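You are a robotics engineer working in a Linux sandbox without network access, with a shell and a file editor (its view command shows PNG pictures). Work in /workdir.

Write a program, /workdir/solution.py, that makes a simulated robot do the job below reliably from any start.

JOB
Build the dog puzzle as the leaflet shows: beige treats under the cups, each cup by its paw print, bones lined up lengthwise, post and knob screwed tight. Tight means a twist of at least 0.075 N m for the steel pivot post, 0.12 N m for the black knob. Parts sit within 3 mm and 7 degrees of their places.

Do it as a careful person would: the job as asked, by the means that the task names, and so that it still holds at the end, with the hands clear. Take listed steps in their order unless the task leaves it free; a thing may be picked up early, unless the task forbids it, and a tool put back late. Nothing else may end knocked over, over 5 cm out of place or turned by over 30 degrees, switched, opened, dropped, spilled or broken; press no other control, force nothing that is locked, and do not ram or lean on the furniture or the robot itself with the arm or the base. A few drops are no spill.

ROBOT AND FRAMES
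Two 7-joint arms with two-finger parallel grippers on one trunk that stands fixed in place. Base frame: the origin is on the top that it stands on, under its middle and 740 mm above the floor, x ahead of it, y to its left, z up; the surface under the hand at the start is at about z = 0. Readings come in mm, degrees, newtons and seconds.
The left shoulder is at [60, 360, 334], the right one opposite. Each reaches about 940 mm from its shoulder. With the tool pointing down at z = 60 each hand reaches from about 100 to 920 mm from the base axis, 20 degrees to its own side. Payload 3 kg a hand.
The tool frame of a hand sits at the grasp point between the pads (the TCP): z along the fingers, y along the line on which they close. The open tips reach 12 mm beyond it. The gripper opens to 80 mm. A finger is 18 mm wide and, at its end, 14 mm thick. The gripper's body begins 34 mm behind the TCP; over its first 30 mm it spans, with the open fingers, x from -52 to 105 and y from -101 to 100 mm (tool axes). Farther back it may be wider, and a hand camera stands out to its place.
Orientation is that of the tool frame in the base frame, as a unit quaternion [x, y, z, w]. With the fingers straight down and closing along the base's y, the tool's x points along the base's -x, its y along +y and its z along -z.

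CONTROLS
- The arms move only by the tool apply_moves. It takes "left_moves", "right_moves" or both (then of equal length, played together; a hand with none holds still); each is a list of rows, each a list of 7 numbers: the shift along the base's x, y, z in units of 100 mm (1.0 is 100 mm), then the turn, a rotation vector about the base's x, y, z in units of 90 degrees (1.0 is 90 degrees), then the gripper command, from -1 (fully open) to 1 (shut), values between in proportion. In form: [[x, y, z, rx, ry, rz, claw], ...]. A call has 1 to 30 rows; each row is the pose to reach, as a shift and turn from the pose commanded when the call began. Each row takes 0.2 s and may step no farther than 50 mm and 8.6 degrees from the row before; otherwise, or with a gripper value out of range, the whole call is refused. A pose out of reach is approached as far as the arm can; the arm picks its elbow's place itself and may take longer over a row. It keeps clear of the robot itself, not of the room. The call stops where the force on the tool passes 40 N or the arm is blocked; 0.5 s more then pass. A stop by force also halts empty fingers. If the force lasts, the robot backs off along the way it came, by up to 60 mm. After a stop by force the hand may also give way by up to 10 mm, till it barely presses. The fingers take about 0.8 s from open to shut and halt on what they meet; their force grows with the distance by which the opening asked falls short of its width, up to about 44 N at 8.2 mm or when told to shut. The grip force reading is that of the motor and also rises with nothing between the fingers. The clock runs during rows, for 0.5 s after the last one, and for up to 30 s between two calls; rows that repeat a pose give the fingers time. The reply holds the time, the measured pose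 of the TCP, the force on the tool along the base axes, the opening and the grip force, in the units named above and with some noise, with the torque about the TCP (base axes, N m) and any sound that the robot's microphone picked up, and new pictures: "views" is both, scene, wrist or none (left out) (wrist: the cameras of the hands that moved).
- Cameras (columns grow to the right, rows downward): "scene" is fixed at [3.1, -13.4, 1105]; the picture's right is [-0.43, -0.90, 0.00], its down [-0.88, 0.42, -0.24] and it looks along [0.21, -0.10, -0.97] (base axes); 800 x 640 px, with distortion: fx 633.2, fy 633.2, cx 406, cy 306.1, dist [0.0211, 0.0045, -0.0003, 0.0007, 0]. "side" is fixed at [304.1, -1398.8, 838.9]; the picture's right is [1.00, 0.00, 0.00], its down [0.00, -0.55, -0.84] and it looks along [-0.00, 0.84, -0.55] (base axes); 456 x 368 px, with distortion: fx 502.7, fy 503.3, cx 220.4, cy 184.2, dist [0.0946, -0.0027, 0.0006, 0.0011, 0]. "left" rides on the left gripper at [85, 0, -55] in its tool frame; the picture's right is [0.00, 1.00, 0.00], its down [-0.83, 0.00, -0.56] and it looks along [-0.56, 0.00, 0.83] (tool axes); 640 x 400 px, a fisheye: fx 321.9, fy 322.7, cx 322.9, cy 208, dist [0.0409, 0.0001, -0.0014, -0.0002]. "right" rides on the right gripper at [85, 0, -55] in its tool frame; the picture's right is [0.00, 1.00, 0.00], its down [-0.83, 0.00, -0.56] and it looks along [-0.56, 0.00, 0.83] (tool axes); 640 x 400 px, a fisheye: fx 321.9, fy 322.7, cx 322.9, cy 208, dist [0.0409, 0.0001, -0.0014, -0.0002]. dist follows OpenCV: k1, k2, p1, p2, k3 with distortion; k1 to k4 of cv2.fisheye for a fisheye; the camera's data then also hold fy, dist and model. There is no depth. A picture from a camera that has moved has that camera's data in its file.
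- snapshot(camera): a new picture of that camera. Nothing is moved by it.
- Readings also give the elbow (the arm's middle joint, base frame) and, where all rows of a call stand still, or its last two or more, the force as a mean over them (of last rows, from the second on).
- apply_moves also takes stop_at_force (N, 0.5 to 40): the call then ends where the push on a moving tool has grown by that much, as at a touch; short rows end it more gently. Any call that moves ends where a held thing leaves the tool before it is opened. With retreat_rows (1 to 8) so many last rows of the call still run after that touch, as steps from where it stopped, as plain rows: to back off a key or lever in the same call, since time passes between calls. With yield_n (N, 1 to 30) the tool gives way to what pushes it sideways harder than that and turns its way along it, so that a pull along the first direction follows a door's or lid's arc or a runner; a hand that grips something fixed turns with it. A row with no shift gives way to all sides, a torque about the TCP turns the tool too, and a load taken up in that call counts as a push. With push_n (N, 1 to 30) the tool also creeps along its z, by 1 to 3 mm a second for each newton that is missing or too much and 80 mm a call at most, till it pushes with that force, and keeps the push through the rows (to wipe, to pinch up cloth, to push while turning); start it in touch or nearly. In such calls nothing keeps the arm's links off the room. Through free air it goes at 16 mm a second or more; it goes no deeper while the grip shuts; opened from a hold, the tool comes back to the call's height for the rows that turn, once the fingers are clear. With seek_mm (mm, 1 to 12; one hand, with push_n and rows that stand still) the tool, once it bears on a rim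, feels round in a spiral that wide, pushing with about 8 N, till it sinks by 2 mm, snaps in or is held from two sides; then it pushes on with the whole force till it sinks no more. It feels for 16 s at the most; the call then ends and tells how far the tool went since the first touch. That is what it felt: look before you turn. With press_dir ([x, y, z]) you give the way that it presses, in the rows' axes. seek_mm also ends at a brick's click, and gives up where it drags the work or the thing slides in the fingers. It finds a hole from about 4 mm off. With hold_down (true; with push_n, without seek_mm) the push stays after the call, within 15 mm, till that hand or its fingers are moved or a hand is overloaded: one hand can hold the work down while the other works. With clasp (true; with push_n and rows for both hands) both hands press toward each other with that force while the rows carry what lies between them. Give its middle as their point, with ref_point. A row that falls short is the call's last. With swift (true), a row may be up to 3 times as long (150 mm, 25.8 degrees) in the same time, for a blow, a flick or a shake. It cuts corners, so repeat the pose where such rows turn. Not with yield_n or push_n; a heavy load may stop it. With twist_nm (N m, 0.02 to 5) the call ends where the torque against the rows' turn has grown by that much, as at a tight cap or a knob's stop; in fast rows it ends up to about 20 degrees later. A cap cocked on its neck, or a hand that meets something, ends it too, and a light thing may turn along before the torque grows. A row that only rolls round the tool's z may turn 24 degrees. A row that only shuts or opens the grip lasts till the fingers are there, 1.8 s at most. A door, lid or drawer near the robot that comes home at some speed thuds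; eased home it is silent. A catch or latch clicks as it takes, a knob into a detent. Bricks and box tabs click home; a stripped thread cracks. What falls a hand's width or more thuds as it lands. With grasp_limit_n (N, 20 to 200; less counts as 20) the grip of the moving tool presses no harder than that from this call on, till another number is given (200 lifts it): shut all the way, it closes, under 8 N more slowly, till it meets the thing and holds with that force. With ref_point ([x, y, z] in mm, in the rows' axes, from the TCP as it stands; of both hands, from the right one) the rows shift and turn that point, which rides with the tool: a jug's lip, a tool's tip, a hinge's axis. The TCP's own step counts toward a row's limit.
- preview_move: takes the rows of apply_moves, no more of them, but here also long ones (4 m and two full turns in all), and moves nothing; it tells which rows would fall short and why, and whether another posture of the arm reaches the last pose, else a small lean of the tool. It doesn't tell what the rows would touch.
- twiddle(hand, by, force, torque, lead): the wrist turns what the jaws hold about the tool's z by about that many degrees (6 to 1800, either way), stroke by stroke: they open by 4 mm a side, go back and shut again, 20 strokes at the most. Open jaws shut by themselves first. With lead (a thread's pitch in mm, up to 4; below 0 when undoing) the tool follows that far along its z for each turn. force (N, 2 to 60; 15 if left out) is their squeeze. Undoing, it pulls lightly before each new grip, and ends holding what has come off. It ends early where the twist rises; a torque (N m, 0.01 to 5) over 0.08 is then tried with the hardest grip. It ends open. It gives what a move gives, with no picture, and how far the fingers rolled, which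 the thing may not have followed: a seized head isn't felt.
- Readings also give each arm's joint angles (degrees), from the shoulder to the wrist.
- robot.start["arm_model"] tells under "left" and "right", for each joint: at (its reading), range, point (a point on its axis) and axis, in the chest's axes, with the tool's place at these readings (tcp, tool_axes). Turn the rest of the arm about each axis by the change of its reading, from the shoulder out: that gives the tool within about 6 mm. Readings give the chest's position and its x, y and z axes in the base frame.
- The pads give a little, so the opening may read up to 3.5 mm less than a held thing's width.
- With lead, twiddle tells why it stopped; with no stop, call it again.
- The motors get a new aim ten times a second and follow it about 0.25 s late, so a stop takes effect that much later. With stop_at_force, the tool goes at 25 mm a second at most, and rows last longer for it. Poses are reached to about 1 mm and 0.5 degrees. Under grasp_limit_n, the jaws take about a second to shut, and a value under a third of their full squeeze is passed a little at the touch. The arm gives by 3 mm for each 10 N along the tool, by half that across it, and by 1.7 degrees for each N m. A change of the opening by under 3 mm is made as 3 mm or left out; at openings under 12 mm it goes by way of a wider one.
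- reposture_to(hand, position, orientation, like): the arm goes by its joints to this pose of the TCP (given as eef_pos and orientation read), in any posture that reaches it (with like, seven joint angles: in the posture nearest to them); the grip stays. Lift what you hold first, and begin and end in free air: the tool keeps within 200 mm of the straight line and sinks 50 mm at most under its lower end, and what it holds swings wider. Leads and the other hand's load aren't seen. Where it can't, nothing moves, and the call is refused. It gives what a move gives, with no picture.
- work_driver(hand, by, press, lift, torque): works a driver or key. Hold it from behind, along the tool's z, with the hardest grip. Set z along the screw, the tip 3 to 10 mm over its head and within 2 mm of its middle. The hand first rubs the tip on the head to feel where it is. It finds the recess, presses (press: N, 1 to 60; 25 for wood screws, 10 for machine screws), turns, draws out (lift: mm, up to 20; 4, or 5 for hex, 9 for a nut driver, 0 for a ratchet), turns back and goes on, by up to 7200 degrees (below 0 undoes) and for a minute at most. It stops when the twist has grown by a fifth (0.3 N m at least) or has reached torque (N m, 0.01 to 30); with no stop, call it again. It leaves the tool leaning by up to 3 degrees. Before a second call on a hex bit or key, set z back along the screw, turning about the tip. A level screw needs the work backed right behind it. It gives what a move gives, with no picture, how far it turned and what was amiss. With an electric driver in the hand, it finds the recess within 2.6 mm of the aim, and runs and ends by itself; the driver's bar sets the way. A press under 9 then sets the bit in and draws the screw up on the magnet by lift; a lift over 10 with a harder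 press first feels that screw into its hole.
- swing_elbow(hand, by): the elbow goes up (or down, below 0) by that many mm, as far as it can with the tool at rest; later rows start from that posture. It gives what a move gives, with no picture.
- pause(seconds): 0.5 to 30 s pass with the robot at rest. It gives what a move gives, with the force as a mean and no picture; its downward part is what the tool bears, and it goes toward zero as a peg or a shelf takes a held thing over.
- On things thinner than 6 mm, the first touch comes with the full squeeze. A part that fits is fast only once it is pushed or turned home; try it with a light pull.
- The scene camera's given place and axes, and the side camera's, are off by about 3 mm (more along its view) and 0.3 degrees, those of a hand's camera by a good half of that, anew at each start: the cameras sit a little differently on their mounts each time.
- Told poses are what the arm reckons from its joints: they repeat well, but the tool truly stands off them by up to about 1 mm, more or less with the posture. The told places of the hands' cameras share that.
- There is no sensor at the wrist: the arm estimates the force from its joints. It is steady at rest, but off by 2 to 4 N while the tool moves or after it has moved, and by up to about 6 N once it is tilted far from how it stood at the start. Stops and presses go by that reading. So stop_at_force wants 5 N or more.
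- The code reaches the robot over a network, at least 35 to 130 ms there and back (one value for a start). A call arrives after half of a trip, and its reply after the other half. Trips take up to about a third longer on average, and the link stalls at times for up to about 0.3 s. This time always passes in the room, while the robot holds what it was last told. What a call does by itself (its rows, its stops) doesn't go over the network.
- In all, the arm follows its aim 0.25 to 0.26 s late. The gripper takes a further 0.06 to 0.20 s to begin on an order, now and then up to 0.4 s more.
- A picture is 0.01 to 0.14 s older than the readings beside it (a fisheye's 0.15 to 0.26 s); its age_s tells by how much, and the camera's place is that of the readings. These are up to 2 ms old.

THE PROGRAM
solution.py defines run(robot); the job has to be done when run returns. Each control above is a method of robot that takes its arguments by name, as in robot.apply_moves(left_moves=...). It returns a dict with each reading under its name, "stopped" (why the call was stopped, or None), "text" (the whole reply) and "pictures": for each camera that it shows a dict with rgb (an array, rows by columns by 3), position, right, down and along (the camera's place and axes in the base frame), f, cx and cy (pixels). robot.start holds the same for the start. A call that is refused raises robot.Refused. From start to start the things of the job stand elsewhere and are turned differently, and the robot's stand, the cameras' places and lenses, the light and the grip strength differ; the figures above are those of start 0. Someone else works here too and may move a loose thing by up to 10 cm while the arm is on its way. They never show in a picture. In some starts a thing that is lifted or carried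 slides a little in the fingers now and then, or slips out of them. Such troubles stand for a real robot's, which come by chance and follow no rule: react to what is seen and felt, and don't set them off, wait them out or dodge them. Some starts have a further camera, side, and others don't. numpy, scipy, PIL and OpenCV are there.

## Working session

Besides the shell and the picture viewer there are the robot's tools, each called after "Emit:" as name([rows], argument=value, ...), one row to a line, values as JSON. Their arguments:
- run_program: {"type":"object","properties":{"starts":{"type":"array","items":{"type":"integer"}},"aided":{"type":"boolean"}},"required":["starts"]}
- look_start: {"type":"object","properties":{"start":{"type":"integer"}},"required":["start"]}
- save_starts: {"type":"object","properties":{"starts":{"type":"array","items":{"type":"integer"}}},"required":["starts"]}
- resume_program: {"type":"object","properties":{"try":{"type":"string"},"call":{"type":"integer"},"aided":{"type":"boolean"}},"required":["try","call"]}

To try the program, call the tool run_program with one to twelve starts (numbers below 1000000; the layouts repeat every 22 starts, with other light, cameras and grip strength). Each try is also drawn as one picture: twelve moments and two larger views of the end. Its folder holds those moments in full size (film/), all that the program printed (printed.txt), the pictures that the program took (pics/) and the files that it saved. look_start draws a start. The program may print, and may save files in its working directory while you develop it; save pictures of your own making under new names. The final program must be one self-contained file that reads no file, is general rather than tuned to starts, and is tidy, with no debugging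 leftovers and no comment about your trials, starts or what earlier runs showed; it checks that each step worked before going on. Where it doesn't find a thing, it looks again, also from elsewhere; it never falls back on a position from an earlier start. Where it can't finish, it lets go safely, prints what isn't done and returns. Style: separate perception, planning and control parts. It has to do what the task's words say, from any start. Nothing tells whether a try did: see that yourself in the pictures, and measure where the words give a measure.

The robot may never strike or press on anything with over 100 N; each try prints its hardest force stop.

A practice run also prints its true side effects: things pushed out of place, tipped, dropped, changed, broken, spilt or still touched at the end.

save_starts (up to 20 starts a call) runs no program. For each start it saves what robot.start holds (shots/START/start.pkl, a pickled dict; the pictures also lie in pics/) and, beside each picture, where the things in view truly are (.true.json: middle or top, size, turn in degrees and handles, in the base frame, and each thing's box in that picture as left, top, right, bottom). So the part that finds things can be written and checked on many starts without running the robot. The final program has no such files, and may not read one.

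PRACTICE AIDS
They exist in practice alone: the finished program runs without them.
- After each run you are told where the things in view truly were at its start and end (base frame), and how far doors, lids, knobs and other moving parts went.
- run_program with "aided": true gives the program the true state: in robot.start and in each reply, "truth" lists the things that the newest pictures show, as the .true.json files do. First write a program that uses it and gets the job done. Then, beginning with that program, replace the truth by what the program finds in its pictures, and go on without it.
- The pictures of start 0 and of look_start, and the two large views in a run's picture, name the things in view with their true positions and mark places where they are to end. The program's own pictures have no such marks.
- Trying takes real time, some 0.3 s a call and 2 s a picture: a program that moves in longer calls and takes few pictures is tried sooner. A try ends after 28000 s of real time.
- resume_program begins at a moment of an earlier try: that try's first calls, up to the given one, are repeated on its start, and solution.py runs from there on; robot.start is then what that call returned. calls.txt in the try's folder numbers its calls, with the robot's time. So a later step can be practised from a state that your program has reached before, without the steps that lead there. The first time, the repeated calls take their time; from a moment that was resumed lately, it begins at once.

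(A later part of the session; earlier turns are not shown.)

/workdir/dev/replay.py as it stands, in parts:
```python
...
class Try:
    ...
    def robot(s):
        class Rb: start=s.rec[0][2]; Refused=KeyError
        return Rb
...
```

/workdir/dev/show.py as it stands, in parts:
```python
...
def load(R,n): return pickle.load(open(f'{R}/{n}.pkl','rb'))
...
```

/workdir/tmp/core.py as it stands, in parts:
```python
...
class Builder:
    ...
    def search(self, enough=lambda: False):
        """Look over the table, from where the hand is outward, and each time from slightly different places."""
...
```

```bash
cd /workdir; cut -c1-130 runs/072_start1059/log.txt | grep -v "plan\|base\|seen" | sed -n '55,130p'; cat > tmp/g1.py <<'EOF'
import glob,re
for f in sorted(glob.glob('runs/0[5-7]*_start*/log.txt')):
    L=open(f).read().split('\n'); kind=''; out=[]
    for l in L:
        m=re.search(r' plan (\w+ \w+)',l)
        if m: kind=m[1]
        m=re.search(r' grip ([\d.]+) ([\d.]+)',l)
        if m and 'treat' in kind: out.append('%s/%s'%(m[1][:4],m[2][:4]))
    if len(out)>=8: print(f[5:18],' '.join(out))
EOF
python3 tmp/g1.py | tail -50
```

```text
#162 t307 lower True -0.02 [-0.2 0.4 -0.0] [-0.1 -1.3 1.3]
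#169 t368 twiddle False 720.00 None [301.1 -184.8 97.3] -115.99 [44.6 30.3 21.5 116.6 -17.6 36.4 -38.3]
#170 t407 twiddle True 491.00 the twist at the wrist rose to the torque asked for [300.8 -183.2 95.2] 113.41 [20.0 41.2 47.8 114.3
#173 t410 rest post [-1.0 1.7 -2.8] 0.00 0.73 1.00
#173 t410 STEP 9 spacer
#180 t427 bottom [514.0 -496.6 -0.8] 0.76 1.00 [-5.3 0.2 16.9]
#181 t428 grip 30.60 34.00
#186 t436 held [-0.3 0.6 -1.1] [-0.3 0.1 0.0] 0.90 0.80 30.60
#189 t442 lower True 12.96 [0.7 -0.2 13.0] [2.1 0.7 0.4]
#190 t448    stopped: stopped in row 3 (right hand): it sank and bears again, or is held from two sides; the commanded pose is now
#190 t448 seek [1.2 -0.1 -4.2]
#191 t450 lower False -0.44 [1.2 -0.1 -0.4] [0.8 0.1 -0.6]
#194 t453 rest spacer [-0.1 -0.9 0.3] 0.00 0.67 1.00
#194 t453 STEP 10 orange bone
#199 t464 bottom [216.4 -517.8 -0.4] 0.95 0.63 [-13.1 -0.5 15.8]
#200 t466 grip 33.90 34.10
#202 t468 held [0.1 0.5 0.0] [-0.2 0.5 -0.1] 0.95 0.54 33.90
#205 t474 held [0.6 -0.5 0.2] [0.2 0.5 -0.1] 0.87 0.55 33.90
#208 t481 lower False -0.19 [0.6 0.2 -0.2] [-1.7 0.7 1.4]
#211 t485 rest orange bone [0.6 0.6 -1.3] 0.28 0.66 1.00
#211 t485 STEP 11 brown treat
#217 t499 bottom [426.7 17.6 0.2] 0.96 1.00 [0.1 0.1 16.0]
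#218 t500 grip 21.60 17.70
#222 t506 held [-0.6 -0.2 -0.8] [0.1 -0.6 -0.0] 0.91 0.67 21.60
#225 t510 lower False 0.69 [0.1 -0.4 0.7] [-1.4 -2.0 1.1]
#228 t514 rest brown treat [0.7 -1.0 0.6] 0.00 0.72 1.00
#228 t514 STEP 12 brown treat
#233 t524 bottom [595.2 -65.3 -0.1] 0.95 1.00 [0.0 -0.1 16.4]
#234 t526 grip 21.30 18.90
#238 t532 held [-0.6 0.0 -0.3] [0.0 -0.6 0.0] 0.74 0.62 21.00
#241 t538 lower False 0.61 [0.0 -0.2 0.6] [-1.7 -2.4 -1.3]
#244 t541 rest brown treat [0.6 1.1 0.5] 0.00 0.64 1.00
#244 t541 STEP 13 teal bone
#250 t554 bottom [337.1 -463.1 -0.6] 0.94 0.63 [-15.0 -0.2 18.5]
#251 t556 grip 33.90 34.20
#253 t558 held [-0.2 0.2 -0.1] [-0.1 0.5 0.2] 0.89 0.56 33.90
#257 t565 held [1.1 -0.2 0.8] [0.0 0.7 -0.4] 0.93 0.55 33.90
#260 t572 lower True 5.91 [-0.4 -0.1 5.9] [0.7 0.4 -1.0]
#263 t576 rest teal bone [-0.5 0.4 -1.4] 0.02 0.72 0.92
#263 t576 STEP 14 brown treat
#268 t588 bottom [454.1 92.5 0.4] 0.96 1.00 [0.6 0.3 16.0]
#269 t590 grip 22.20 18.40
#273 t595 held [0.9 0.1 -0.5] [-0.0 0.3 -0.0] 0.94 0.70 22.20
#276 t600 lower False 0.24 [0.1 -0.2 0.2] [-0.1 -1.1 -0.3]
#279 t604 rest brown treat [-0.9 1.4 2.1] 0.00 0.76 1.00
#279 t604 STEP 15 brown treat
#283 t611 bottom [555.0 3.7 0.3] 0.98 1.00 [0.3 0.6 16.2]
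#284 t613 grip 22.20 18.10
#288 t618 held [0.8 0.3 -0.4] [-0.1 0.4 -0.0] 0.85 0.69 22.20
#291 t623 lower False 0.32 [0.6 -0.1 0.3] [-0.9 -1.2 0.5]
#294 t627 rest brown treat [-0.1 1.9 3.2] 0.00 0.62 1.00
#294 t627 STEP 16 white bone
#300 t640 bottom [432.2 -505.8 -0.2] 0.97 0.71 [-7.7 -0.2 16.1]
#301 t641 grip 33.90 34.50
#303 t644 held [0.3 0.3 -0.8] [-0.1 -0.9 -0.0] 0.94 0.61 33.90
#306 t649 held [0.5 -0.6 0.3] [0.2 -0.2 0.0] 0.93 0.60 33.90
#309 t656 lower True -1.14 [-0.3 -0.2 -1.1] [-3.2 -1.7 2.6]
#312 t660 rest white bone [-0.2 0.4 -0.8] -0.10 0.63 1.00
#312 t660 STEP 17 collar
#318 t673 bottom [346.8 81.1 -0.4] 0.98 1.00 [-0.2 0.5 15.2]
#319 t674 grip 22.80 34.00
#323 t680 held [0.5 0.3 -0.1] [-0.0 -0.9 0.0] 0.82 0.72 22.80
#326 t686 lower True -0.20 [0.7 -0.4 -0.2] [-1.7 -1.7 1.7]
#329 t690 rest collar [1.1 -0.5 -1.5] 0.00 0.75 1.00
#329 t690 STEP 18 knob
#335 t703 bottom [475.7 -388.8 -0.6] 0.82 1.00 [-2.6 0.0 17.3]
#336 t705 grip 33.60 33.80
#340 t710 held [-0.2 0.1 -0.5] [-0.1 0.8 -0.0] 0.90 0.77 33.30
#343 t716 lower True -0.42 [0.1 -0.2 -0.4] [-0.1 0.1 1.6]
#352 t786 twiddle False 720.00 None [300.3 -185.4 138.5] -116.31 [43.7 25.6 22.9 116.7 -13.5 40.9 -41.4]
#353 t840 twiddle False 720.00 None [300.6 -184.7 136.3] -116.66 [37.5 27.2 29.3 116.5 -18.5 41.4 -38.3]
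#354 t902 twiddle True 710.00 the twist at the wrist rose to the torque asked for [300.6 -184.8 132.7] -116.92 [35.4 28.2 31.4 116
#357 t905 rest knob [0.4 1.4 2.1] 0.00 0.89 1.00
#360 t910 END real 1115.25 cpu 47.10
054_start1011 22.1/18.1 21.8/17.9 21.6/16.7 21.8/17.1 21.7/16.5 22.2/18.2 22.4/18.0 22.2/18.3
058_start10/l 22.4/16.3 14.1/17.1 14.1/17.6 22.4/16.7 22.4/16.4 22.6/30.4 15.0/29.6 15.0/30.3 22.6/30.0 23.0/30.1
059_start1012 22.2/17.9 22.2/17.4 22.2/17.3 22.2/16.6 22.2/17.3 22.2/17.7 22.2/17.5 22.2/17.8
059_start1013 22.0/16.7 22.4/18.5 22.4/18.8 22.4/18.1 22.4/18.6 22.4/18.3 22.4/18.5 22.4/18.3
059_start1014 22.1/18.5 21.2/16.9 22.1/17.9 22.1/17.8 22.1/18.3 21.4/16.3 21.4/17.4 22.0/17.3
059_start1015 21.7/15.2 21.7/16.5 22.0/15.8 22.5/15.0 22.4/16.9 22.3/16.1 22.5/15.3 22.4/17.0
059_start1016 21.8/17.1 22.3/16.6 21.6/17.8 22.3/17.5 21.8/16.3 21.6/17.9 22.1/17.0 21.0/16.3
059_start1017 22.0/18.3 22.4/17.9 22.4/16.5 22.4/18.0 22.4/17.3 22.4/17.2 22.4/17.8 22.4/17.0
059_start1018 22.5/15.9 22.3/16.6 22.6/15.9 22.6/16.9 22.4/16.2 22.5/15.9 22.5/16.9 22.4/15.9
059_start1019 22.6/17.6 22.3/16.6 22.6/17.2 22.6/17.1 22.6/16.9 22.6/16.6 22.6/17.6 22.6/17.1
059_start1020 21.6/17.3 22.4/16.4 22.1/15.6 22.1/16.9 22.1/16.0 22.4/16.3 22.1/17.9 22.4/16.4
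059_start1021 21.9/16.8 22.3/18.1 22.0/17.4 21.3/18.7 22.2/17.7 22.0/16.7 21.7/19.5 20.9/18.6
059_start1022 22.5/17.0 22.5/17.5 22.5/16.6 22.5/16.6 22.5/16.2 22.5/16.5 22.5/16.0 22.3/15.7
066_start1024 22.5/16.6 22.5/17.2 22.4/17.6 22.3/16.5 22.5/16.8 22.6/16.8 22.5/17.0 22.4/17.0 22.6/17.2
066_start1025 22.2/20.4 22.0/18.1 21.8/17.2 21.8/17.7 22.2/19.3 22.2/20.2 22.5/19.5 22.2/18.6
066_start1026 22.5/17.2 22.5/15.8 22.5/17.2 22.5/16.7 22.5/17.0 22.5/16.6 22.5/16.0 22.5/17.0
066_start1027 22.4/17.3 22.4/17.8 22.4/17.8 22.4/16.9 22.4/17.8 22.4/16.5 22.4/17.5 22.4/17.8
066_start1028 22.3/17.7 21.8/16.9 21.4/17.2 21.8/18.1 21.4/16.7 22.2/17.8 22.0/17.9 21.4/17.5
066_start1029 22.4/18.4 22.4/17.3 22.4/17.3 22.4/18.0 22.4/18.7 22.4/18.7 22.4/18.8 22.4/18.2
066_start1030 22.6/18.1 22.6/18.6 22.6/19.1 22.6/17.9 22.6/17.5 22.6/18.3 22.6/18.9 22.4/18.0
066_start1031 22.3/17.8 22.3/17.6 22.6/17.8 22.3/18.8 22.6/18.6 22.6/18.7 22.6/19.2 22.3/17.8
066_start1032 22.4/17.5 21.4/16.6 21.4/16.7 21.8/16.8 22.4/18.0 22.4/17.5 21.4/16.6 21.4/17.0
066_start1033 22.4/17.4 22.4/17.4 22.4/17.8 22.4/16.7 22.4/16.7 22.4/17.2 22.4/16.8 22.4/17.1 22.4/16.6
066_start1034 22.6/17.0 22.6/16.9 22.6/17.7 22.4/17.2 22.6/17.3 22.4/17.6 22.6/17.1 22.6/17.1
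066_start1035 22.1/16.7 22.4/18.4 22.4/19.0 22.4/19.1 22.4/19.6 22.4/18.5 22.4/20.5 22.4/19.2
067_start1036 22.6/16.3 22.2/15.2 22.6/16.1 22.2/17.6 22.6/16.7 21.8/15.4 22.2/15.3 22.2/16.2
067_start1037 21.4/16.6 20.9/19.0 21.2/19.1 22.3/19.6 21.8/17.6 21.5/17.1 22.1/19.2 22.4/16.4
067_start1038 22.3/18.5 22.3/18.0 22.3/19.0 22.3/19.1 22.1/18.2 22.1/17.7 22.3/18.8 21.6/19.3
067_start1039 22.6/17.5 22.6/16.5 22.8/16.4 22.6/16.9 22.6/17.5 22.6/17.1 22.6/17.3 22.6/17.1
067_start1040 22.1/17.7 22.4/18.5 21.0/17.1 21.6/18.1 21.8/18.2 21.0/18.5 21.6/19.6 22.4/18.0
067_start1041 21.9/17.5 22.5/17.3 22.5/16.7 22.5/17.1 22.2/16.5 22.5/16.5 22.5/16.7 22.5/17.3
067_start1042 22.5/19.1 22.5/19.2 22.5/19.0 22.3/19.1 22.5/19.0 22.5/19.1 22.5/19.3 22.5/19.9
067_start1043 22.1/17.0 22.3/17.6 22.1/17.1 21.2/17.2 22.3/18.4 22.3/18.3 22.1/18.5 21.8/17.0
067_start1044 22.4/19.4 21.8/17.8 21.4/17.6 21.4/17.6 22.1/19.1 21.8/17.6 21.8/18.1 21.8/18.9
067_start1045 22.4/18.1 22.4/20.1 22.4/18.9 22.4/18.2 22.4/17.9 22.4/18.0 22.4/18.6 22.4/18.8
067_start1046 22.4/17.2 22.4/17.9 22.4/17.4 22.4/17.3 22.4/18.2 22.4/17.3 22.4/17.7 22.4/17.3
067_start1047 22.2/20.9 21.8/20.4 21.5/18.1 21.5/17.4 21.8/20.0 22.2/20.6 22.2/19.8 21.8/19.3
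069_start1046 22.4/17.3 22.4/17.3 22.4/17.4 22.4/18.4 22.4/17.9 22.4/17.6 22.4/17.5 22.6/17.1
072_start1048 21.8/16.4 22.6/15.8 22.6/16.3 22.4/16.5 22.4/15.8 22.6/15.9 22.3/18.2 22.3/15.9
072_start1049 22.4/17.0 22.4/17.8 22.4/17.1 22.4/16.4 22.4/17.3 22.4/17.0 22.4/17.0 22.4/17.3
072_start1050 22.3/18.2 22.3/18.5 22.1/18.8 22.3/18.4 22.1/17.0 22.3/18.7 22.3/19.1 22.1/17.2
072_start1051 22.2/17.1 22.4/16.7 22.4/16.6 22.2/18.0 22.4/16.7 22.4/17.5 22.4/16.6 22.0/16.9
072_start1052 22.1/16.9 22.0/14.7 22.1/15.5 21.4/16.8 21.6/16.7 22.1/15.4 21.4/15.6 21.8/14.6
072_start1053 22.2/16.2 22.2/17.0 22.5/17.7 22.5/16.7 22.5/17.0 22.2/17.4 22.5/17.0 22.5/18.1
072_start1054 22.4/18.4 22.1/20.4 21.8/17.3 22.2/18.5 22.3/18.8 22.4/18.9 21.8/17.5 22.1/17.5
072_start1055 22.3/16.0 22.1/16.2 21.8/15.2 22.0/16.5 21.7/16.7 22.3/16.7 22.4/16.2 22.2/16.2
072_start1056 21.6/16.9 21.8/18.0 21.6/17.2 21.3/16.6 22.1/18.7 22.1/17.2 22.1/18.5 22.1/17.5
072_start1057 22.5/16.5 22.5/17.6 22.5/16.5 22.5/16.2 22.5/15.8 22.5/16.5 22.5/16.3 22.5/16.9
072_start1058 22.2/18.2 21.6/18.9 22.2/18.2 22.2/17.7 22.2/17.9 21.6/19.2 21.6/18.6 22.2/18.1
072_start1059 20.7/16.9 20.7/17.3 20.7/17.5 22.2/18.7 21.6/17.7 21.3/18.9 22.2/18.4 22.2/18.1
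```

```bash
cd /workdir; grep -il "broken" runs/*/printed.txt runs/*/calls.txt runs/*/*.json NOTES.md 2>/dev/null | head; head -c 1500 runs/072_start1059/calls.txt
```

```text
1 1.2 s apply_moves
2 3.4 s apply_moves
3 5.3 s apply_moves
4 8.5 s reposture_to
5 10.5 s reposture_to
6 13.2 s reposture_to
7 15.8 s reposture_to
8 17.0 s apply_moves
9 20.4 s reposture_to
10 21.6 s apply_moves
11 25.0 s reposture_to
12 26.2 s apply_moves
13 28.8 s reposture_to
14 31.2 s reposture_to
15 33.5 s reposture_to
16 34.6 s apply_moves
17 38.1 s reposture_to
18 39.2 s apply_moves
19 42.7 s reposture_to
20 43.8 s apply_moves
21 60.7 s reposture_to
22 62.5 s reposture_to
23 64.3 s reposture_to
24 65.9 s apply_moves
25 66.4 s preview_move
26 70.6 s apply_moves
27 72.4 s apply_moves
28 73.6 s apply_moves
29 74.6 s apply_moves
30 75.9 s reposture_to
31 77.1 s apply_moves
32 77.2 s preview_move
33 80.6 s apply_moves
34 82.2 s apply_moves
35 83.3 s apply_moves
36 84.5 s apply_moves
37 85.9 s apply_moves
38 87.8 s reposture_to
39 89.1 s apply_moves
40 89.5 s preview_move
41 93.6 s apply_moves
42 95.5 s apply_moves
43 96.6 s apply_moves
44 97.6 s apply_moves
45 98.9 s reposture_to
46 100.1 s apply_moves
47 100.2 s preview_move
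48 103.5 s apply_moves
49 105.1 s apply_moves
50 106.3 s apply_moves
51 107.5 s apply_moves
52 108.8 s apply_moves
53 111.8 s reposture_to
54 113.2 s apply_moves
55 113.5 s preview_move
56 117.7 s apply_moves
57 119.5 s apply_moves
58 120.7 s apply_moves
59 121.8 s apply_moves
60 123.1 s reposture_to
61 125.5 s reposture_to
62 126.7 s apply_moves
63 126.8 s preview_move
64 130.1 s apply_moves
65 131.7 s apply_moves
66 132.9 s apply_moves
67 134.1 s app
```

```bash
cd /workdir; cat > tmp/g2.py <<'EOF'
import pickle,glob,collections
rec=pickle.load(open('runs/072_start1059/rec.pkl','rb'))
print(rec[27][2].keys())
for n in list(range(26,37))+list(range(41,50))+list(range(56,66))+list(range(72,81)):
    name,kw,r=rec[n]
    if 'left_gripper_width' in r:
        print(n,name,{k:v for k,v in kw.items() if 'moves' not in k and k not in('position','like','orientation')},kw.get('left_moves',[[0]])[-1][-1],r['time_s'],r['left_gripper_width'],r['left_finger_force'],r['left_wrist_force'],r.get('sound'),r['stopped'])
print(rec[27][2]['text'])
rec=pickle.load(open('runs/069_start1046/rec.pkl','rb'))
print(rec[0][2]['truth'][1])
EOF
python3 tmp/g2.py; grep -l "grasp_limit" dev/*.py
```

```text
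dict_keys(['stopped', 'text', 'time_s', 'left_eef_pos', 'left_orientation', 'left_wrist_force', 'left_mean force', 'left_torque', 'left_gripper_width', 'left_finger_force', 'left_joint angles', 'left_elbow', 'right_eef_pos', 'right_orientation', 'right_wrist_force', 'right_mean force', 'right_torque', 'right_gripper_width', 'right_finger_force', 'right_joint angles', 'right_elbow', "left joints allow a turn about the tool's z of", 'chest position', 'chest axes', 'pictures'])
26 apply_moves {'stop_at_force': 9, 'views': 'wrist'} 0.025000000000000022 70.6 39.0 0.0 [0.4, -2.8, 0.8] None None
27 apply_moves {'grasp_limit_n': 20, 'views': 'none'} 1.0 72.4 20.7 16.9 [0.8, -2.6, 0.9] None None
28 apply_moves {'views': 'none'} 1.0 73.6 20.1 18.3 [-0.4, -2.8, 0.9] None None
29 apply_moves {'views': 'none'} 1.0 74.6 20.1 18.6 [-0.1, -1.2, 0.0] None None
30 reposture_to {'hand': 'left'} 0 75.9 20.1 17.9 [-0.2, -1.5, 0.4] None None
31 apply_moves {'views': 'wrist'} 1.0 77.1 20.1 18.5 [-0.4, -1.5, 0.1] None None
33 apply_moves {'stop_at_force': 9, 'views': 'none'} 1.0 80.6 20.1 18.2 [-0.2, -1.1, 1.2] None None
34 apply_moves {'stop_at_force': 6.0, 'views': 'none'} 1.0 82.2 20.1 18.4 [-0.2, -0.5, 0.9] None None
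35 apply_moves {'views': 'none'} 0.22249999999999992 83.3 30.9 0.0 [-0.1, -0.6, 1.0] None None
36 apply_moves {'views': 'none'} 0.22249999999999992 84.5 30.9 0.0 [0.5, -0.9, -0.3] None None
41 apply_moves {'stop_at_force': 9, 'views': 'wrist'} 0.025000000000000022 93.6 39.0 0.2 [0.2, -1.8, 1.4] None None
42 apply_moves {'grasp_limit_n': 20, 'views': 'none'} 1.0 95.5 20.7 17.3 [1.0, -1.8, 1.3] None None
43 apply_moves {'views': 'none'} 1.0 96.6 20.1 18.4 [0.5, -1.8, -0.4] None None
44 apply_moves {'views': 'none'} 1.0 97.6 20.1 18.2 [-0.1, -2.5, 0.5] None None
45 reposture_to {'hand': 'left'} 0 98.9 20.1 18.8 [1.9, -2.5, 1.8] None None
46 apply_moves {'views': 'wrist'} 1.0 100.1 20.1 18.0 [1.5, -2.3, 1.9] None None
48 apply_moves {'stop_at_force': 9, 'views': 'none'} 1.0 103.5 20.1 18.0 [1.2, -2.6, 1.0] None None
49 apply_moves {'stop_at_force': 6.0, 'views': 'none'} 1.0 105.1 20.1 18.1 [1.5, -2.1, 1.1] None None
56 apply_moves {'stop_at_force': 9, 'views': 'wrist'} 0.025000000000000022 117.7 39.0 0.1 [0.4, -2.8, 1.2] None None
57 apply_moves {'grasp_limit_n': 20, 'views': 'none'} 1.0 119.5 20.7 17.5 [0.6, -3.0, 1.4] None None
58 apply_moves {'views': 'none'} 1.0 120.7 20.1 18.8 [1.2, -2.9, 1.7] None None
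59 apply_moves {'views': 'none'} 1.0 121.8 20.1 18.0 [1.5, -2.9, 0.6] None None
60 reposture_to {'hand': 'left'} 0 123.1 20.1 18.3 [1.7, -3.2, -0.7] None None
61 reposture_to {'hand': 'left'} 0 125.5 20.1 18.1 [1.5, -1.9, -0.5] None None
62 apply_moves {'views': 'wrist'} 1.0 126.7 20.1 18.8 [1.9, -1.8, -0.4] None None
64 apply_moves {'stop_at_force': 9, 'views': 'none'} 1.0 130.1 20.1 18.5 [0.6, -1.7, -0.2] None None
65 apply_moves {'stop_at_force': 6.0, 'views': 'none'} 1.0 131.7 20.1 18.8 [0.6, -2.5, 0.2] None None
72 apply_moves {'stop_at_force': 9, 'views': 'wrist'} 0.025000000000000022 146.6 39.0 0.0 [-0.3, -1.8, 1.0] None None
73 apply_moves {'grasp_limit_n': 20, 'views': 'none'} 1.0 148.5 22.2 18.7 [-0.5, -1.8, 1.4] None None
74 apply_moves {'views': 'none'} 1.0 149.6 22.2 18.8 [0.1, -2.0, 1.4] None None
75 apply_moves {'views': 'none'} 1.0 150.6 22.2 18.6 [1.5, -2.9, 0.0] None None
76 reposture_to {'hand': 'left'} 0 153.9 22.2 17.7 [0.6, -2.1, -0.4] None None
77 apply_moves {'views': 'wrist'} 1.0 155.1 22.2 18.8 [0.6, -2.2, -0.4] None None
79 apply_moves {'stop_at_force': 9, 'views': 'none'} 1.0 158.6 22.2 18.5 [0.1, -3.2, 1.0] None None
80 apply_moves {'stop_at_force': 6.0, 'views': 'none'} 1.0 160.2 22.2 18.6 [0.9, -2.1, -0.4] None None
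time_s: 72.4
left_eef_pos: [248.0, 16.1, 15.9]
left_orientation: [0.608, 0.794, 0.0, 0.001]
left_wrist_force: [0.8, -2.6, 0.9]
left_mean force: [0.54, -2.85, 0.95]
left_torque: [0.13, 0.12, 0.21]
left_gripper_width: 20.7
left_finger_force: 16.9
left_joint angles: [59.8, 21.2, 0.6, 154.3, -3.9, 4.4, -10.6]
left_elbow: [155.0, 193.9, 599.0]
right_eef_pos: [400.5, -330.3, 600.0]
right_orientation: [-0.002, 1.0, 0.0, 0.001]
right_wrist_force: [0.7, -0.2, 0.2]
right_mean force: [0.62, -0.18, 0.3]
right_torque: [0.0, 0.11, 0.16]
right_gripper_width: 80.1
right_finger_force: 0.1
right_joint angles: [3.5, -33.2, 0.9, 110.7, 0.5, 102.4, 4.2]
right_elbow: [-44.0, -365.1, 644.1]
left joints allow a turn about the tool's z of: [250.0, -180.0]
chest position: [0.1, -0.0, 334.0]
chest axes: [[1.0, 0.0, 0.0], [0.0, 1.0, 0.0], [0.0, 0.0, 1.0]]
{'name': 'beige dog treat', 'centre': [177.0, 327.0, 8.0], 'size': [25.0, 25.0, 15.0], 'yaw': -55.0, 'tilt': 0, 'foot_top_z': [0.0, 15.0]}
```

```bash
cd /workdir; cat > solution.py <<'EOF'
def run(robot):
    r = robot.start
    print(r["time_s"], r["left_gripper_width"], r["left_finger_force"])
EOF
```

```text
(no output)
```

Emit:
resume_program(try="072_start1059", call=27)

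```text
start 1059: the program ran to its end; ended at 72 s after 0 calls; force stops 0; side effects: puzzle treat is still touched; picture: runs/073_start1059/film.png
truly, at the start (base frame, mm): puzzle board middle [300.0, -184.0, 15.0], turned -86.0 degrees; beige dog treat middle [152.0, -88.0, 8.0], turned -67.0 degrees; red hiding cup middle [340.0, 177.0, 26.0], turned -107.0 degrees; beige dog treat middle [244.0, 110.0, 8.0], turned -151.0 degrees; blue hiding cup middle [152.0, 61.0, 26.0], turned 170.0 degrees; beige dog treat middle [247.0, 17.0, 8.0], turned -94.0 degrees; yellow hiding cup middle [497.0, -90.0, 26.0], turned -1.0 degrees; beige dog treat middle [402.0, 63.0, 8.0], turned -94.0 degrees; green hiding cup middle [374.0, 283.0, 26.0], turned 7.0 degrees; orange treat bone middle [217.0, -517.0, 11.0], turned 116.0 degrees; brown dog treat middle [426.0, 18.0, 8.0], turned -92.0 degrees; brown dog treat middle [454.0, 93.0, 8.0], turned 54.0 degrees; teal treat bone middle [337.0, -463.0, 11.0], turned -100.0 degrees; brown dog treat middle [594.0, -65.0, 8.0], turned 139.0 degrees; brown dog treat middle [554.0, 4.0, 8.0], turned -53.0 degrees; white cover bone middle [432.0, -505.0, 8.0], turned -87.0 degrees
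truly, at the end (base frame, mm): puzzle board middle [300.0, -184.0, 15.0], turned -86.0 degrees; beige dog treat middle [152.0, -88.0, 8.0], turned -67.0 degrees; red hiding cup middle [340.0, 177.0, 26.0], turned -107.0 degrees; beige dog treat middle [244.0, 110.0, 8.0], turned -151.0 degrees; blue hiding cup middle [152.0, 61.0, 26.0], turned 170.0 degrees; beige dog treat middle [247.0, 17.0, 8.0], turned -94.0 degrees; yellow hiding cup middle [497.0, -90.0, 26.0], turned -1.0 degrees; beige dog treat middle [402.0, 63.0, 8.0], turned -94.0 degrees; green hiding cup middle [374.0, 283.0, 26.0], turned 7.0 degrees; orange treat bone middle [217.0, -517.0, 11.0], turned 116.0 degrees; brown dog treat middle [426.0, 18.0, 8.0], turned -92.0 degrees; brown dog treat middle [454.0, 93.0, 8.0], turned 54.0 degrees; teal treat bone middle [337.0, -463.0, 11.0], turned -100.0 degrees; brown dog treat middle [594.0, -65.0, 8.0], turned 139.0 degrees; brown dog treat middle [554.0, 4.0, 8.0], turned -53.0 degrees; white cover bone middle [432.0, -505.0, 8.0], turned -87.0 degrees
72.4 20.7 17.0
```

Emit:
resume_program(try="072_start1059", call=67)

```text
start 1059: the program ran to its end; ended at 134 s after 0 calls; force stops 0; side effects: puzzle treat broken; puzzle treat broken; picture: runs/074_start1059/film.png
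truly, at the start (base frame, mm): puzzle board middle [300.0, -184.0, 15.0], turned -86.0 degrees; beige dog treat middle [152.0, -88.0, 8.0], turned -67.0 degrees; red hiding cup middle [340.0, 177.0, 26.0], turned -107.0 degrees; beige dog treat middle [244.0, 110.0, 8.0], turned -151.0 degrees; blue hiding cup middle [152.0, 61.0, 26.0], turned 170.0 degrees; beige dog treat middle [247.0, 17.0, 8.0], turned -94.0 degrees; yellow hiding cup middle [497.0, -90.0, 26.0], turned -1.0 degrees; beige dog treat middle [402.0, 63.0, 8.0], turned -94.0 degrees; green hiding cup middle [374.0, 283.0, 26.0], turned 7.0 degrees; orange treat bone middle [217.0, -517.0, 11.0], turned 116.0 degrees; brown dog treat middle [426.0, 18.0, 8.0], turned -92.0 degrees; brown dog treat middle [454.0, 93.0, 8.0], turned 54.0 degrees; teal treat bone middle [337.0, -463.0, 11.0], turned -100.0 degrees; brown dog treat middle [594.0, -65.0, 8.0], turned 139.0 degrees; brown dog treat middle [554.0, 4.0, 8.0], turned -53.0 degrees; white cover bone middle [432.0, -505.0, 8.0], turned -87.0 degrees
truly, at the end (base frame, mm): puzzle board middle [300.0, -184.0, 15.0], turned -86.0 degrees; beige dog treat middle [268.0, -309.0, 22.0], turned -62.0 degrees; red hiding cup middle [340.0, 177.0, 26.0], turned -107.0 degrees; beige dog treat middle [244.0, 110.0, 8.0], turned -151.0 degrees; blue hiding cup middle [152.0, 61.0, 26.0], turned 170.0 degrees; beige dog treat middle [250.0, -66.0, 22.0], turned -104.0 degrees; yellow hiding cup middle [497.0, -90.0, 26.0], turned -1.0 degrees; beige dog treat middle [333.0, -59.0, 22.0], turned -120.0 degrees; green hiding cup middle [374.0, 283.0, 26.0], turned 7.0 degrees; orange treat bone middle [217.0, -517.0, 11.0], turned 116.0 degrees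; brown dog treat middle [426.0, 18.0, 8.0], turned -92.0 degrees; brown dog treat middle [454.0, 93.0, 8.0], turned 54.0 degrees; teal treat bone middle [337.0, -463.0, 11.0], turned -100.0 degrees; brown dog treat middle [594.0, -65.0, 8.0], turned 139.0 degrees; brown dog treat middle [554.0, 4.0, 8.0], turned -53.0 degrees; white cover bone middle [432.0, -505.0, 8.0], turned -87.0 degrees
134.1 31.2 0.1
```

Emit:
resume_program(try="072_start1059", call=43)

```text
start 1059: the program ran to its end; ended at 97 s after 0 calls; force stops 0; side effects: puzzle treat broken; puzzle treat is still touched; picture: runs/075_start1059/film.png
truly, at the start (base frame, mm): puzzle board middle [300.0, -184.0, 15.0], turned -86.0 degrees; beige dog treat middle [152.0, -88.0, 8.0], turned -67.0 degrees; red hiding cup middle [340.0, 177.0, 26.0], turned -107.0 degrees; beige dog treat middle [244.0, 110.0, 8.0], turned -151.0 degrees; blue hiding cup middle [152.0, 61.0, 26.0], turned 170.0 degrees; beige dog treat middle [247.0, 17.0, 8.0], turned -94.0 degrees; yellow hiding cup middle [497.0, -90.0, 26.0], turned -1.0 degrees; beige dog treat middle [402.0, 63.0, 8.0], turned -94.0 degrees; green hiding cup middle [374.0, 283.0, 26.0], turned 7.0 degrees; orange treat bone middle [217.0, -517.0, 11.0], turned 116.0 degrees; brown dog treat middle [426.0, 18.0, 8.0], turned -92.0 degrees; brown dog treat middle [454.0, 93.0, 8.0], turned 54.0 degrees; teal treat bone middle [337.0, -463.0, 11.0], turned -100.0 degrees; brown dog treat middle [594.0, -65.0, 8.0], turned 139.0 degrees; brown dog treat middle [554.0, 4.0, 8.0], turned -53.0 degrees; white cover bone middle [432.0, -505.0, 8.0], turned -87.0 degrees
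truly, at the end (base frame, mm): puzzle board middle [300.0, -184.0, 15.0], turned -86.0 degrees; beige dog treat middle [152.0, -88.0, 8.0], turned -67.0 degrees; red hiding cup middle [340.0, 177.0, 26.0], turned -107.0 degrees; beige dog treat middle [244.0, 110.0, 8.0], turned -151.0 degrees; blue hiding cup middle [152.0, 61.0, 26.0], turned 170.0 degrees; beige dog treat middle [250.0, -66.0, 22.0], turned -104.0 degrees; yellow hiding cup middle [497.0, -90.0, 26.0], turned -1.0 degrees; beige dog treat middle [401.0, 63.0, 38.0], turned -94.0 degrees; green hiding cup middle [374.0, 283.0, 26.0], turned 7.0 degrees; orange treat bone middle [217.0, -517.0, 11.0], turned 116.0 degrees; brown dog treat middle [426.0, 18.0, 8.0], turned -92.0 degrees; brown dog treat middle [454.0, 93.0, 8.0], turned 54.0 degrees; teal treat bone middle [337.0, -463.0, 11.0], turned -100.0 degrees; brown dog treat middle [594.0, -65.0, 8.0], turned 139.0 degrees; brown dog treat middle [554.0, 4.0, 8.0], turned -53.0 degrees; white cover bone middle [432.0, -505.0, 8.0], turned -87.0 degrees
96.6 20.1 18.6
```

Emit:
resume_program(try="072_start1059", call=41)

```text
start 1059: the program ran to its end; ended at 94 s after 0 calls; force stops 0; side effects: none; picture: runs/076_start1059/film.png
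truly, at the start (base frame, mm): puzzle board middle [300.0, -184.0, 15.0], turned -86.0 degrees; beige dog treat middle [152.0, -88.0, 8.0], turned -67.0 degrees; red hiding cup middle [340.0, 177.0, 26.0], turned -107.0 degrees; beige dog treat middle [244.0, 110.0, 8.0], turned -151.0 degrees; blue hiding cup middle [152.0, 61.0, 26.0], turned 170.0 degrees; beige dog treat middle [247.0, 17.0, 8.0], turned -94.0 degrees; yellow hiding cup middle [497.0, -90.0, 26.0], turned -1.0 degrees; beige dog treat middle [402.0, 63.0, 8.0], turned -94.0 degrees; green hiding cup middle [374.0, 283.0, 26.0], turned 7.0 degrees; orange treat bone middle [217.0, -517.0, 11.0], turned 116.0 degrees; brown dog treat middle [426.0, 18.0, 8.0], turned -92.0 degrees; brown dog treat middle [454.0, 93.0, 8.0], turned 54.0 degrees; teal treat bone middle [337.0, -463.0, 11.0], turned -100.0 degrees; brown dog treat middle [594.0, -65.0, 8.0], turned 139.0 degrees; brown dog treat middle [554.0, 4.0, 8.0], turned -53.0 degrees; white cover bone middle [432.0, -505.0, 8.0], turned -87.0 degrees
truly, at the end (base frame, mm): puzzle board middle [300.0, -184.0, 15.0], turned -86.0 degrees; beige dog treat middle [152.0, -88.0, 8.0], turned -67.0 degrees; red hiding cup middle [340.0, 177.0, 26.0], turned -107.0 degrees; beige dog treat middle [244.0, 110.0, 8.0], turned -151.0 degrees; blue hiding cup middle [152.0, 61.0, 26.0], turned 170.0 degrees; beige dog treat middle [250.0, -66.0, 22.0], turned -104.0 degrees; yellow hiding cup middle [497.0, -90.0, 26.0], turned -1.0 degrees; beige dog treat middle [402.0, 63.0, 8.0], turned -94.0 degrees; green hiding cup middle [374.0, 283.0, 26.0], turned 7.0 degrees; orange treat bone middle [217.0, -517.0, 11.0], turned 116.0 degrees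; brown dog treat middle [426.0, 18.0, 8.0], turned -92.0 degrees; brown dog treat middle [454.0, 93.0, 8.0], turned 54.0 degrees; teal treat bone middle [337.0, -463.0, 11.0], turned -100.0 degrees; brown dog treat middle [594.0, -65.0, 8.0], turned 139.0 degrees; brown dog treat middle [554.0, 4.0, 8.0], turned -53.0 degrees; white cover bone middle [432.0, -505.0, 8.0], turned -87.0 degrees
93.6 39.0 0.0
```

Emit:
resume_program(try="072_start1059", call=42)

```text
start 1059: the program ran to its end; ended at 95 s after 0 calls; force stops 0; side effects: puzzle treat broken; puzzle treat is still touched; picture: runs/077_start1059/film.png
truly, at the start (base frame, mm): puzzle board middle [300.0, -184.0, 15.0], turned -86.0 degrees; beige dog treat middle [152.0, -88.0, 8.0], turned -67.0 degrees; red hiding cup middle [340.0, 177.0, 26.0], turned -107.0 degrees; beige dog treat middle [244.0, 110.0, 8.0], turned -151.0 degrees; blue hiding cup middle [152.0, 61.0, 26.0], turned 170.0 degrees; beige dog treat middle [247.0, 17.0, 8.0], turned -94.0 degrees; yellow hiding cup middle [497.0, -90.0, 26.0], turned -1.0 degrees; beige dog treat middle [402.0, 63.0, 8.0], turned -94.0 degrees; green hiding cup middle [374.0, 283.0, 26.0], turned 7.0 degrees; orange treat bone middle [217.0, -517.0, 11.0], turned 116.0 degrees; brown dog treat middle [426.0, 18.0, 8.0], turned -92.0 degrees; brown dog treat middle [454.0, 93.0, 8.0], turned 54.0 degrees; teal treat bone middle [337.0, -463.0, 11.0], turned -100.0 degrees; brown dog treat middle [594.0, -65.0, 8.0], turned 139.0 degrees; brown dog treat middle [554.0, 4.0, 8.0], turned -53.0 degrees; white cover bone middle [432.0, -505.0, 8.0], turned -87.0 degrees
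truly, at the end (base frame, mm): puzzle board middle [300.0, -184.0, 15.0], turned -86.0 degrees; beige dog treat middle [152.0, -88.0, 8.0], turned -67.0 degrees; red hiding cup middle [340.0, 177.0, 26.0], turned -107.0 degrees; beige dog treat middle [244.0, 110.0, 8.0], turned -151.0 degrees; blue hiding cup middle [152.0, 61.0, 26.0], turned 170.0 degrees; beige dog treat middle [250.0, -66.0, 22.0], turned -104.0 degrees; yellow hiding cup middle [497.0, -90.0, 26.0], turned -1.0 degrees; beige dog treat middle [402.0, 62.0, 8.0], turned -94.0 degrees; green hiding cup middle [374.0, 283.0, 26.0], turned 7.0 degrees; orange treat bone middle [217.0, -517.0, 11.0], turned 116.0 degrees; brown dog treat middle [426.0, 18.0, 8.0], turned -92.0 degrees; brown dog treat middle [454.0, 93.0, 8.0], turned 54.0 degrees; teal treat bone middle [337.0, -463.0, 11.0], turned -100.0 degrees; brown dog treat middle [594.0, -65.0, 8.0], turned 139.0 degrees; brown dog treat middle [554.0, 4.0, 8.0], turned -53.0 degrees; white cover bone middle [432.0, -505.0, 8.0], turned -87.0 degrees
95.5 20.7 17.5
```

```bash
cd /workdir; cat > dev/x_close.py <<'EOF'
def run(robot):
    def go(ws, **kw):
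        r = robot.apply_moves(left_moves=[[0] * 6 + [1 - 2 * w / 80] for w in ws], **kw)
        print(ws, kw, r["time_s"], r["left_gripper_width"], r["left_finger_force"])
    PLAN
EOF
sed 's/PLAN/[go([w, w], grasp_limit_n=20) for w in (30, 27, 24, 21, 18, 0)]/' dev/x_close.py > solution.py
```

```text
(no output)
```

Emit:
resume_program(try="072_start1059", call=41)

```text
start 1059: the program ran to its end; ended at 100 s after 6 calls; force stops 0; side effects: puzzle treat broken; puzzle treat is still touched; picture: runs/078_start1059/film.png
truly, at the start (base frame, mm): puzzle board middle [300.0, -184.0, 15.0], turned -86.0 degrees; beige dog treat middle [152.0, -88.0, 8.0], turned -67.0 degrees; red hiding cup middle [340.0, 177.0, 26.0], turned -107.0 degrees; beige dog treat middle [244.0, 110.0, 8.0], turned -151.0 degrees; blue hiding cup middle [152.0, 61.0, 26.0], turned 170.0 degrees; beige dog treat middle [247.0, 17.0, 8.0], turned -94.0 degrees; yellow hiding cup middle [497.0, -90.0, 26.0], turned -1.0 degrees; beige dog treat middle [402.0, 63.0, 8.0], turned -94.0 degrees; green hiding cup middle [374.0, 283.0, 26.0], turned 7.0 degrees; orange treat bone middle [217.0, -517.0, 11.0], turned 116.0 degrees; brown dog treat middle [426.0, 18.0, 8.0], turned -92.0 degrees; brown dog treat middle [454.0, 93.0, 8.0], turned 54.0 degrees; teal treat bone middle [337.0, -463.0, 11.0], turned -100.0 degrees; brown dog treat middle [594.0, -65.0, 8.0], turned 139.0 degrees; brown dog treat middle [554.0, 4.0, 8.0], turned -53.0 degrees; white cover bone middle [432.0, -505.0, 8.0], turned -87.0 degrees
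truly, at the end (base frame, mm): puzzle board middle [300.0, -184.0, 15.0], turned -86.0 degrees; beige dog treat middle [152.0, -88.0, 8.0], turned -67.0 degrees; red hiding cup middle [340.0, 177.0, 26.0], turned -107.0 degrees; beige dog treat middle [244.0, 110.0, 8.0], turned -151.0 degrees; blue hiding cup middle [152.0, 61.0, 26.0], turned 170.0 degrees; beige dog treat middle [250.0, -66.0, 22.0], turned -104.0 degrees; yellow hiding cup middle [497.0, -90.0, 26.0], turned -1.0 degrees; beige dog treat middle [401.0, 62.0, 8.0], turned -94.0 degrees; green hiding cup middle [374.0, 283.0, 26.0], turned 7.0 degrees; orange treat bone middle [217.0, -517.0, 11.0], turned 116.0 degrees; brown dog treat middle [426.0, 18.0, 8.0], turned -92.0 degrees; brown dog treat middle [454.0, 93.0, 8.0], turned 54.0 degrees; teal treat bone middle [337.0, -463.0, 11.0], turned -100.0 degrees; brown dog treat middle [594.0, -65.0, 8.0], turned 139.0 degrees; brown dog treat middle [554.0, 4.0, 8.0], turned -53.0 degrees; white cover bone middle [432.0, -505.0, 8.0], turned -87.0 degrees
[30, 30] {'grasp_limit_n': 20} 95.0 30.0 0.0
[27, 27] {'grasp_limit_n': 20} 96.0 27.0 0.0
[24, 24] {'grasp_limit_n': 20} 97.0 24.3 1.6
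[21, 21] {'grasp_limit_n': 20} 98.1 22.8 11.0
[18, 18] {'grasp_limit_n': 20} 99.1 20.7 17.0
[0, 0] {'grasp_limit_n': 20} 100.1 20.1 18.8
```

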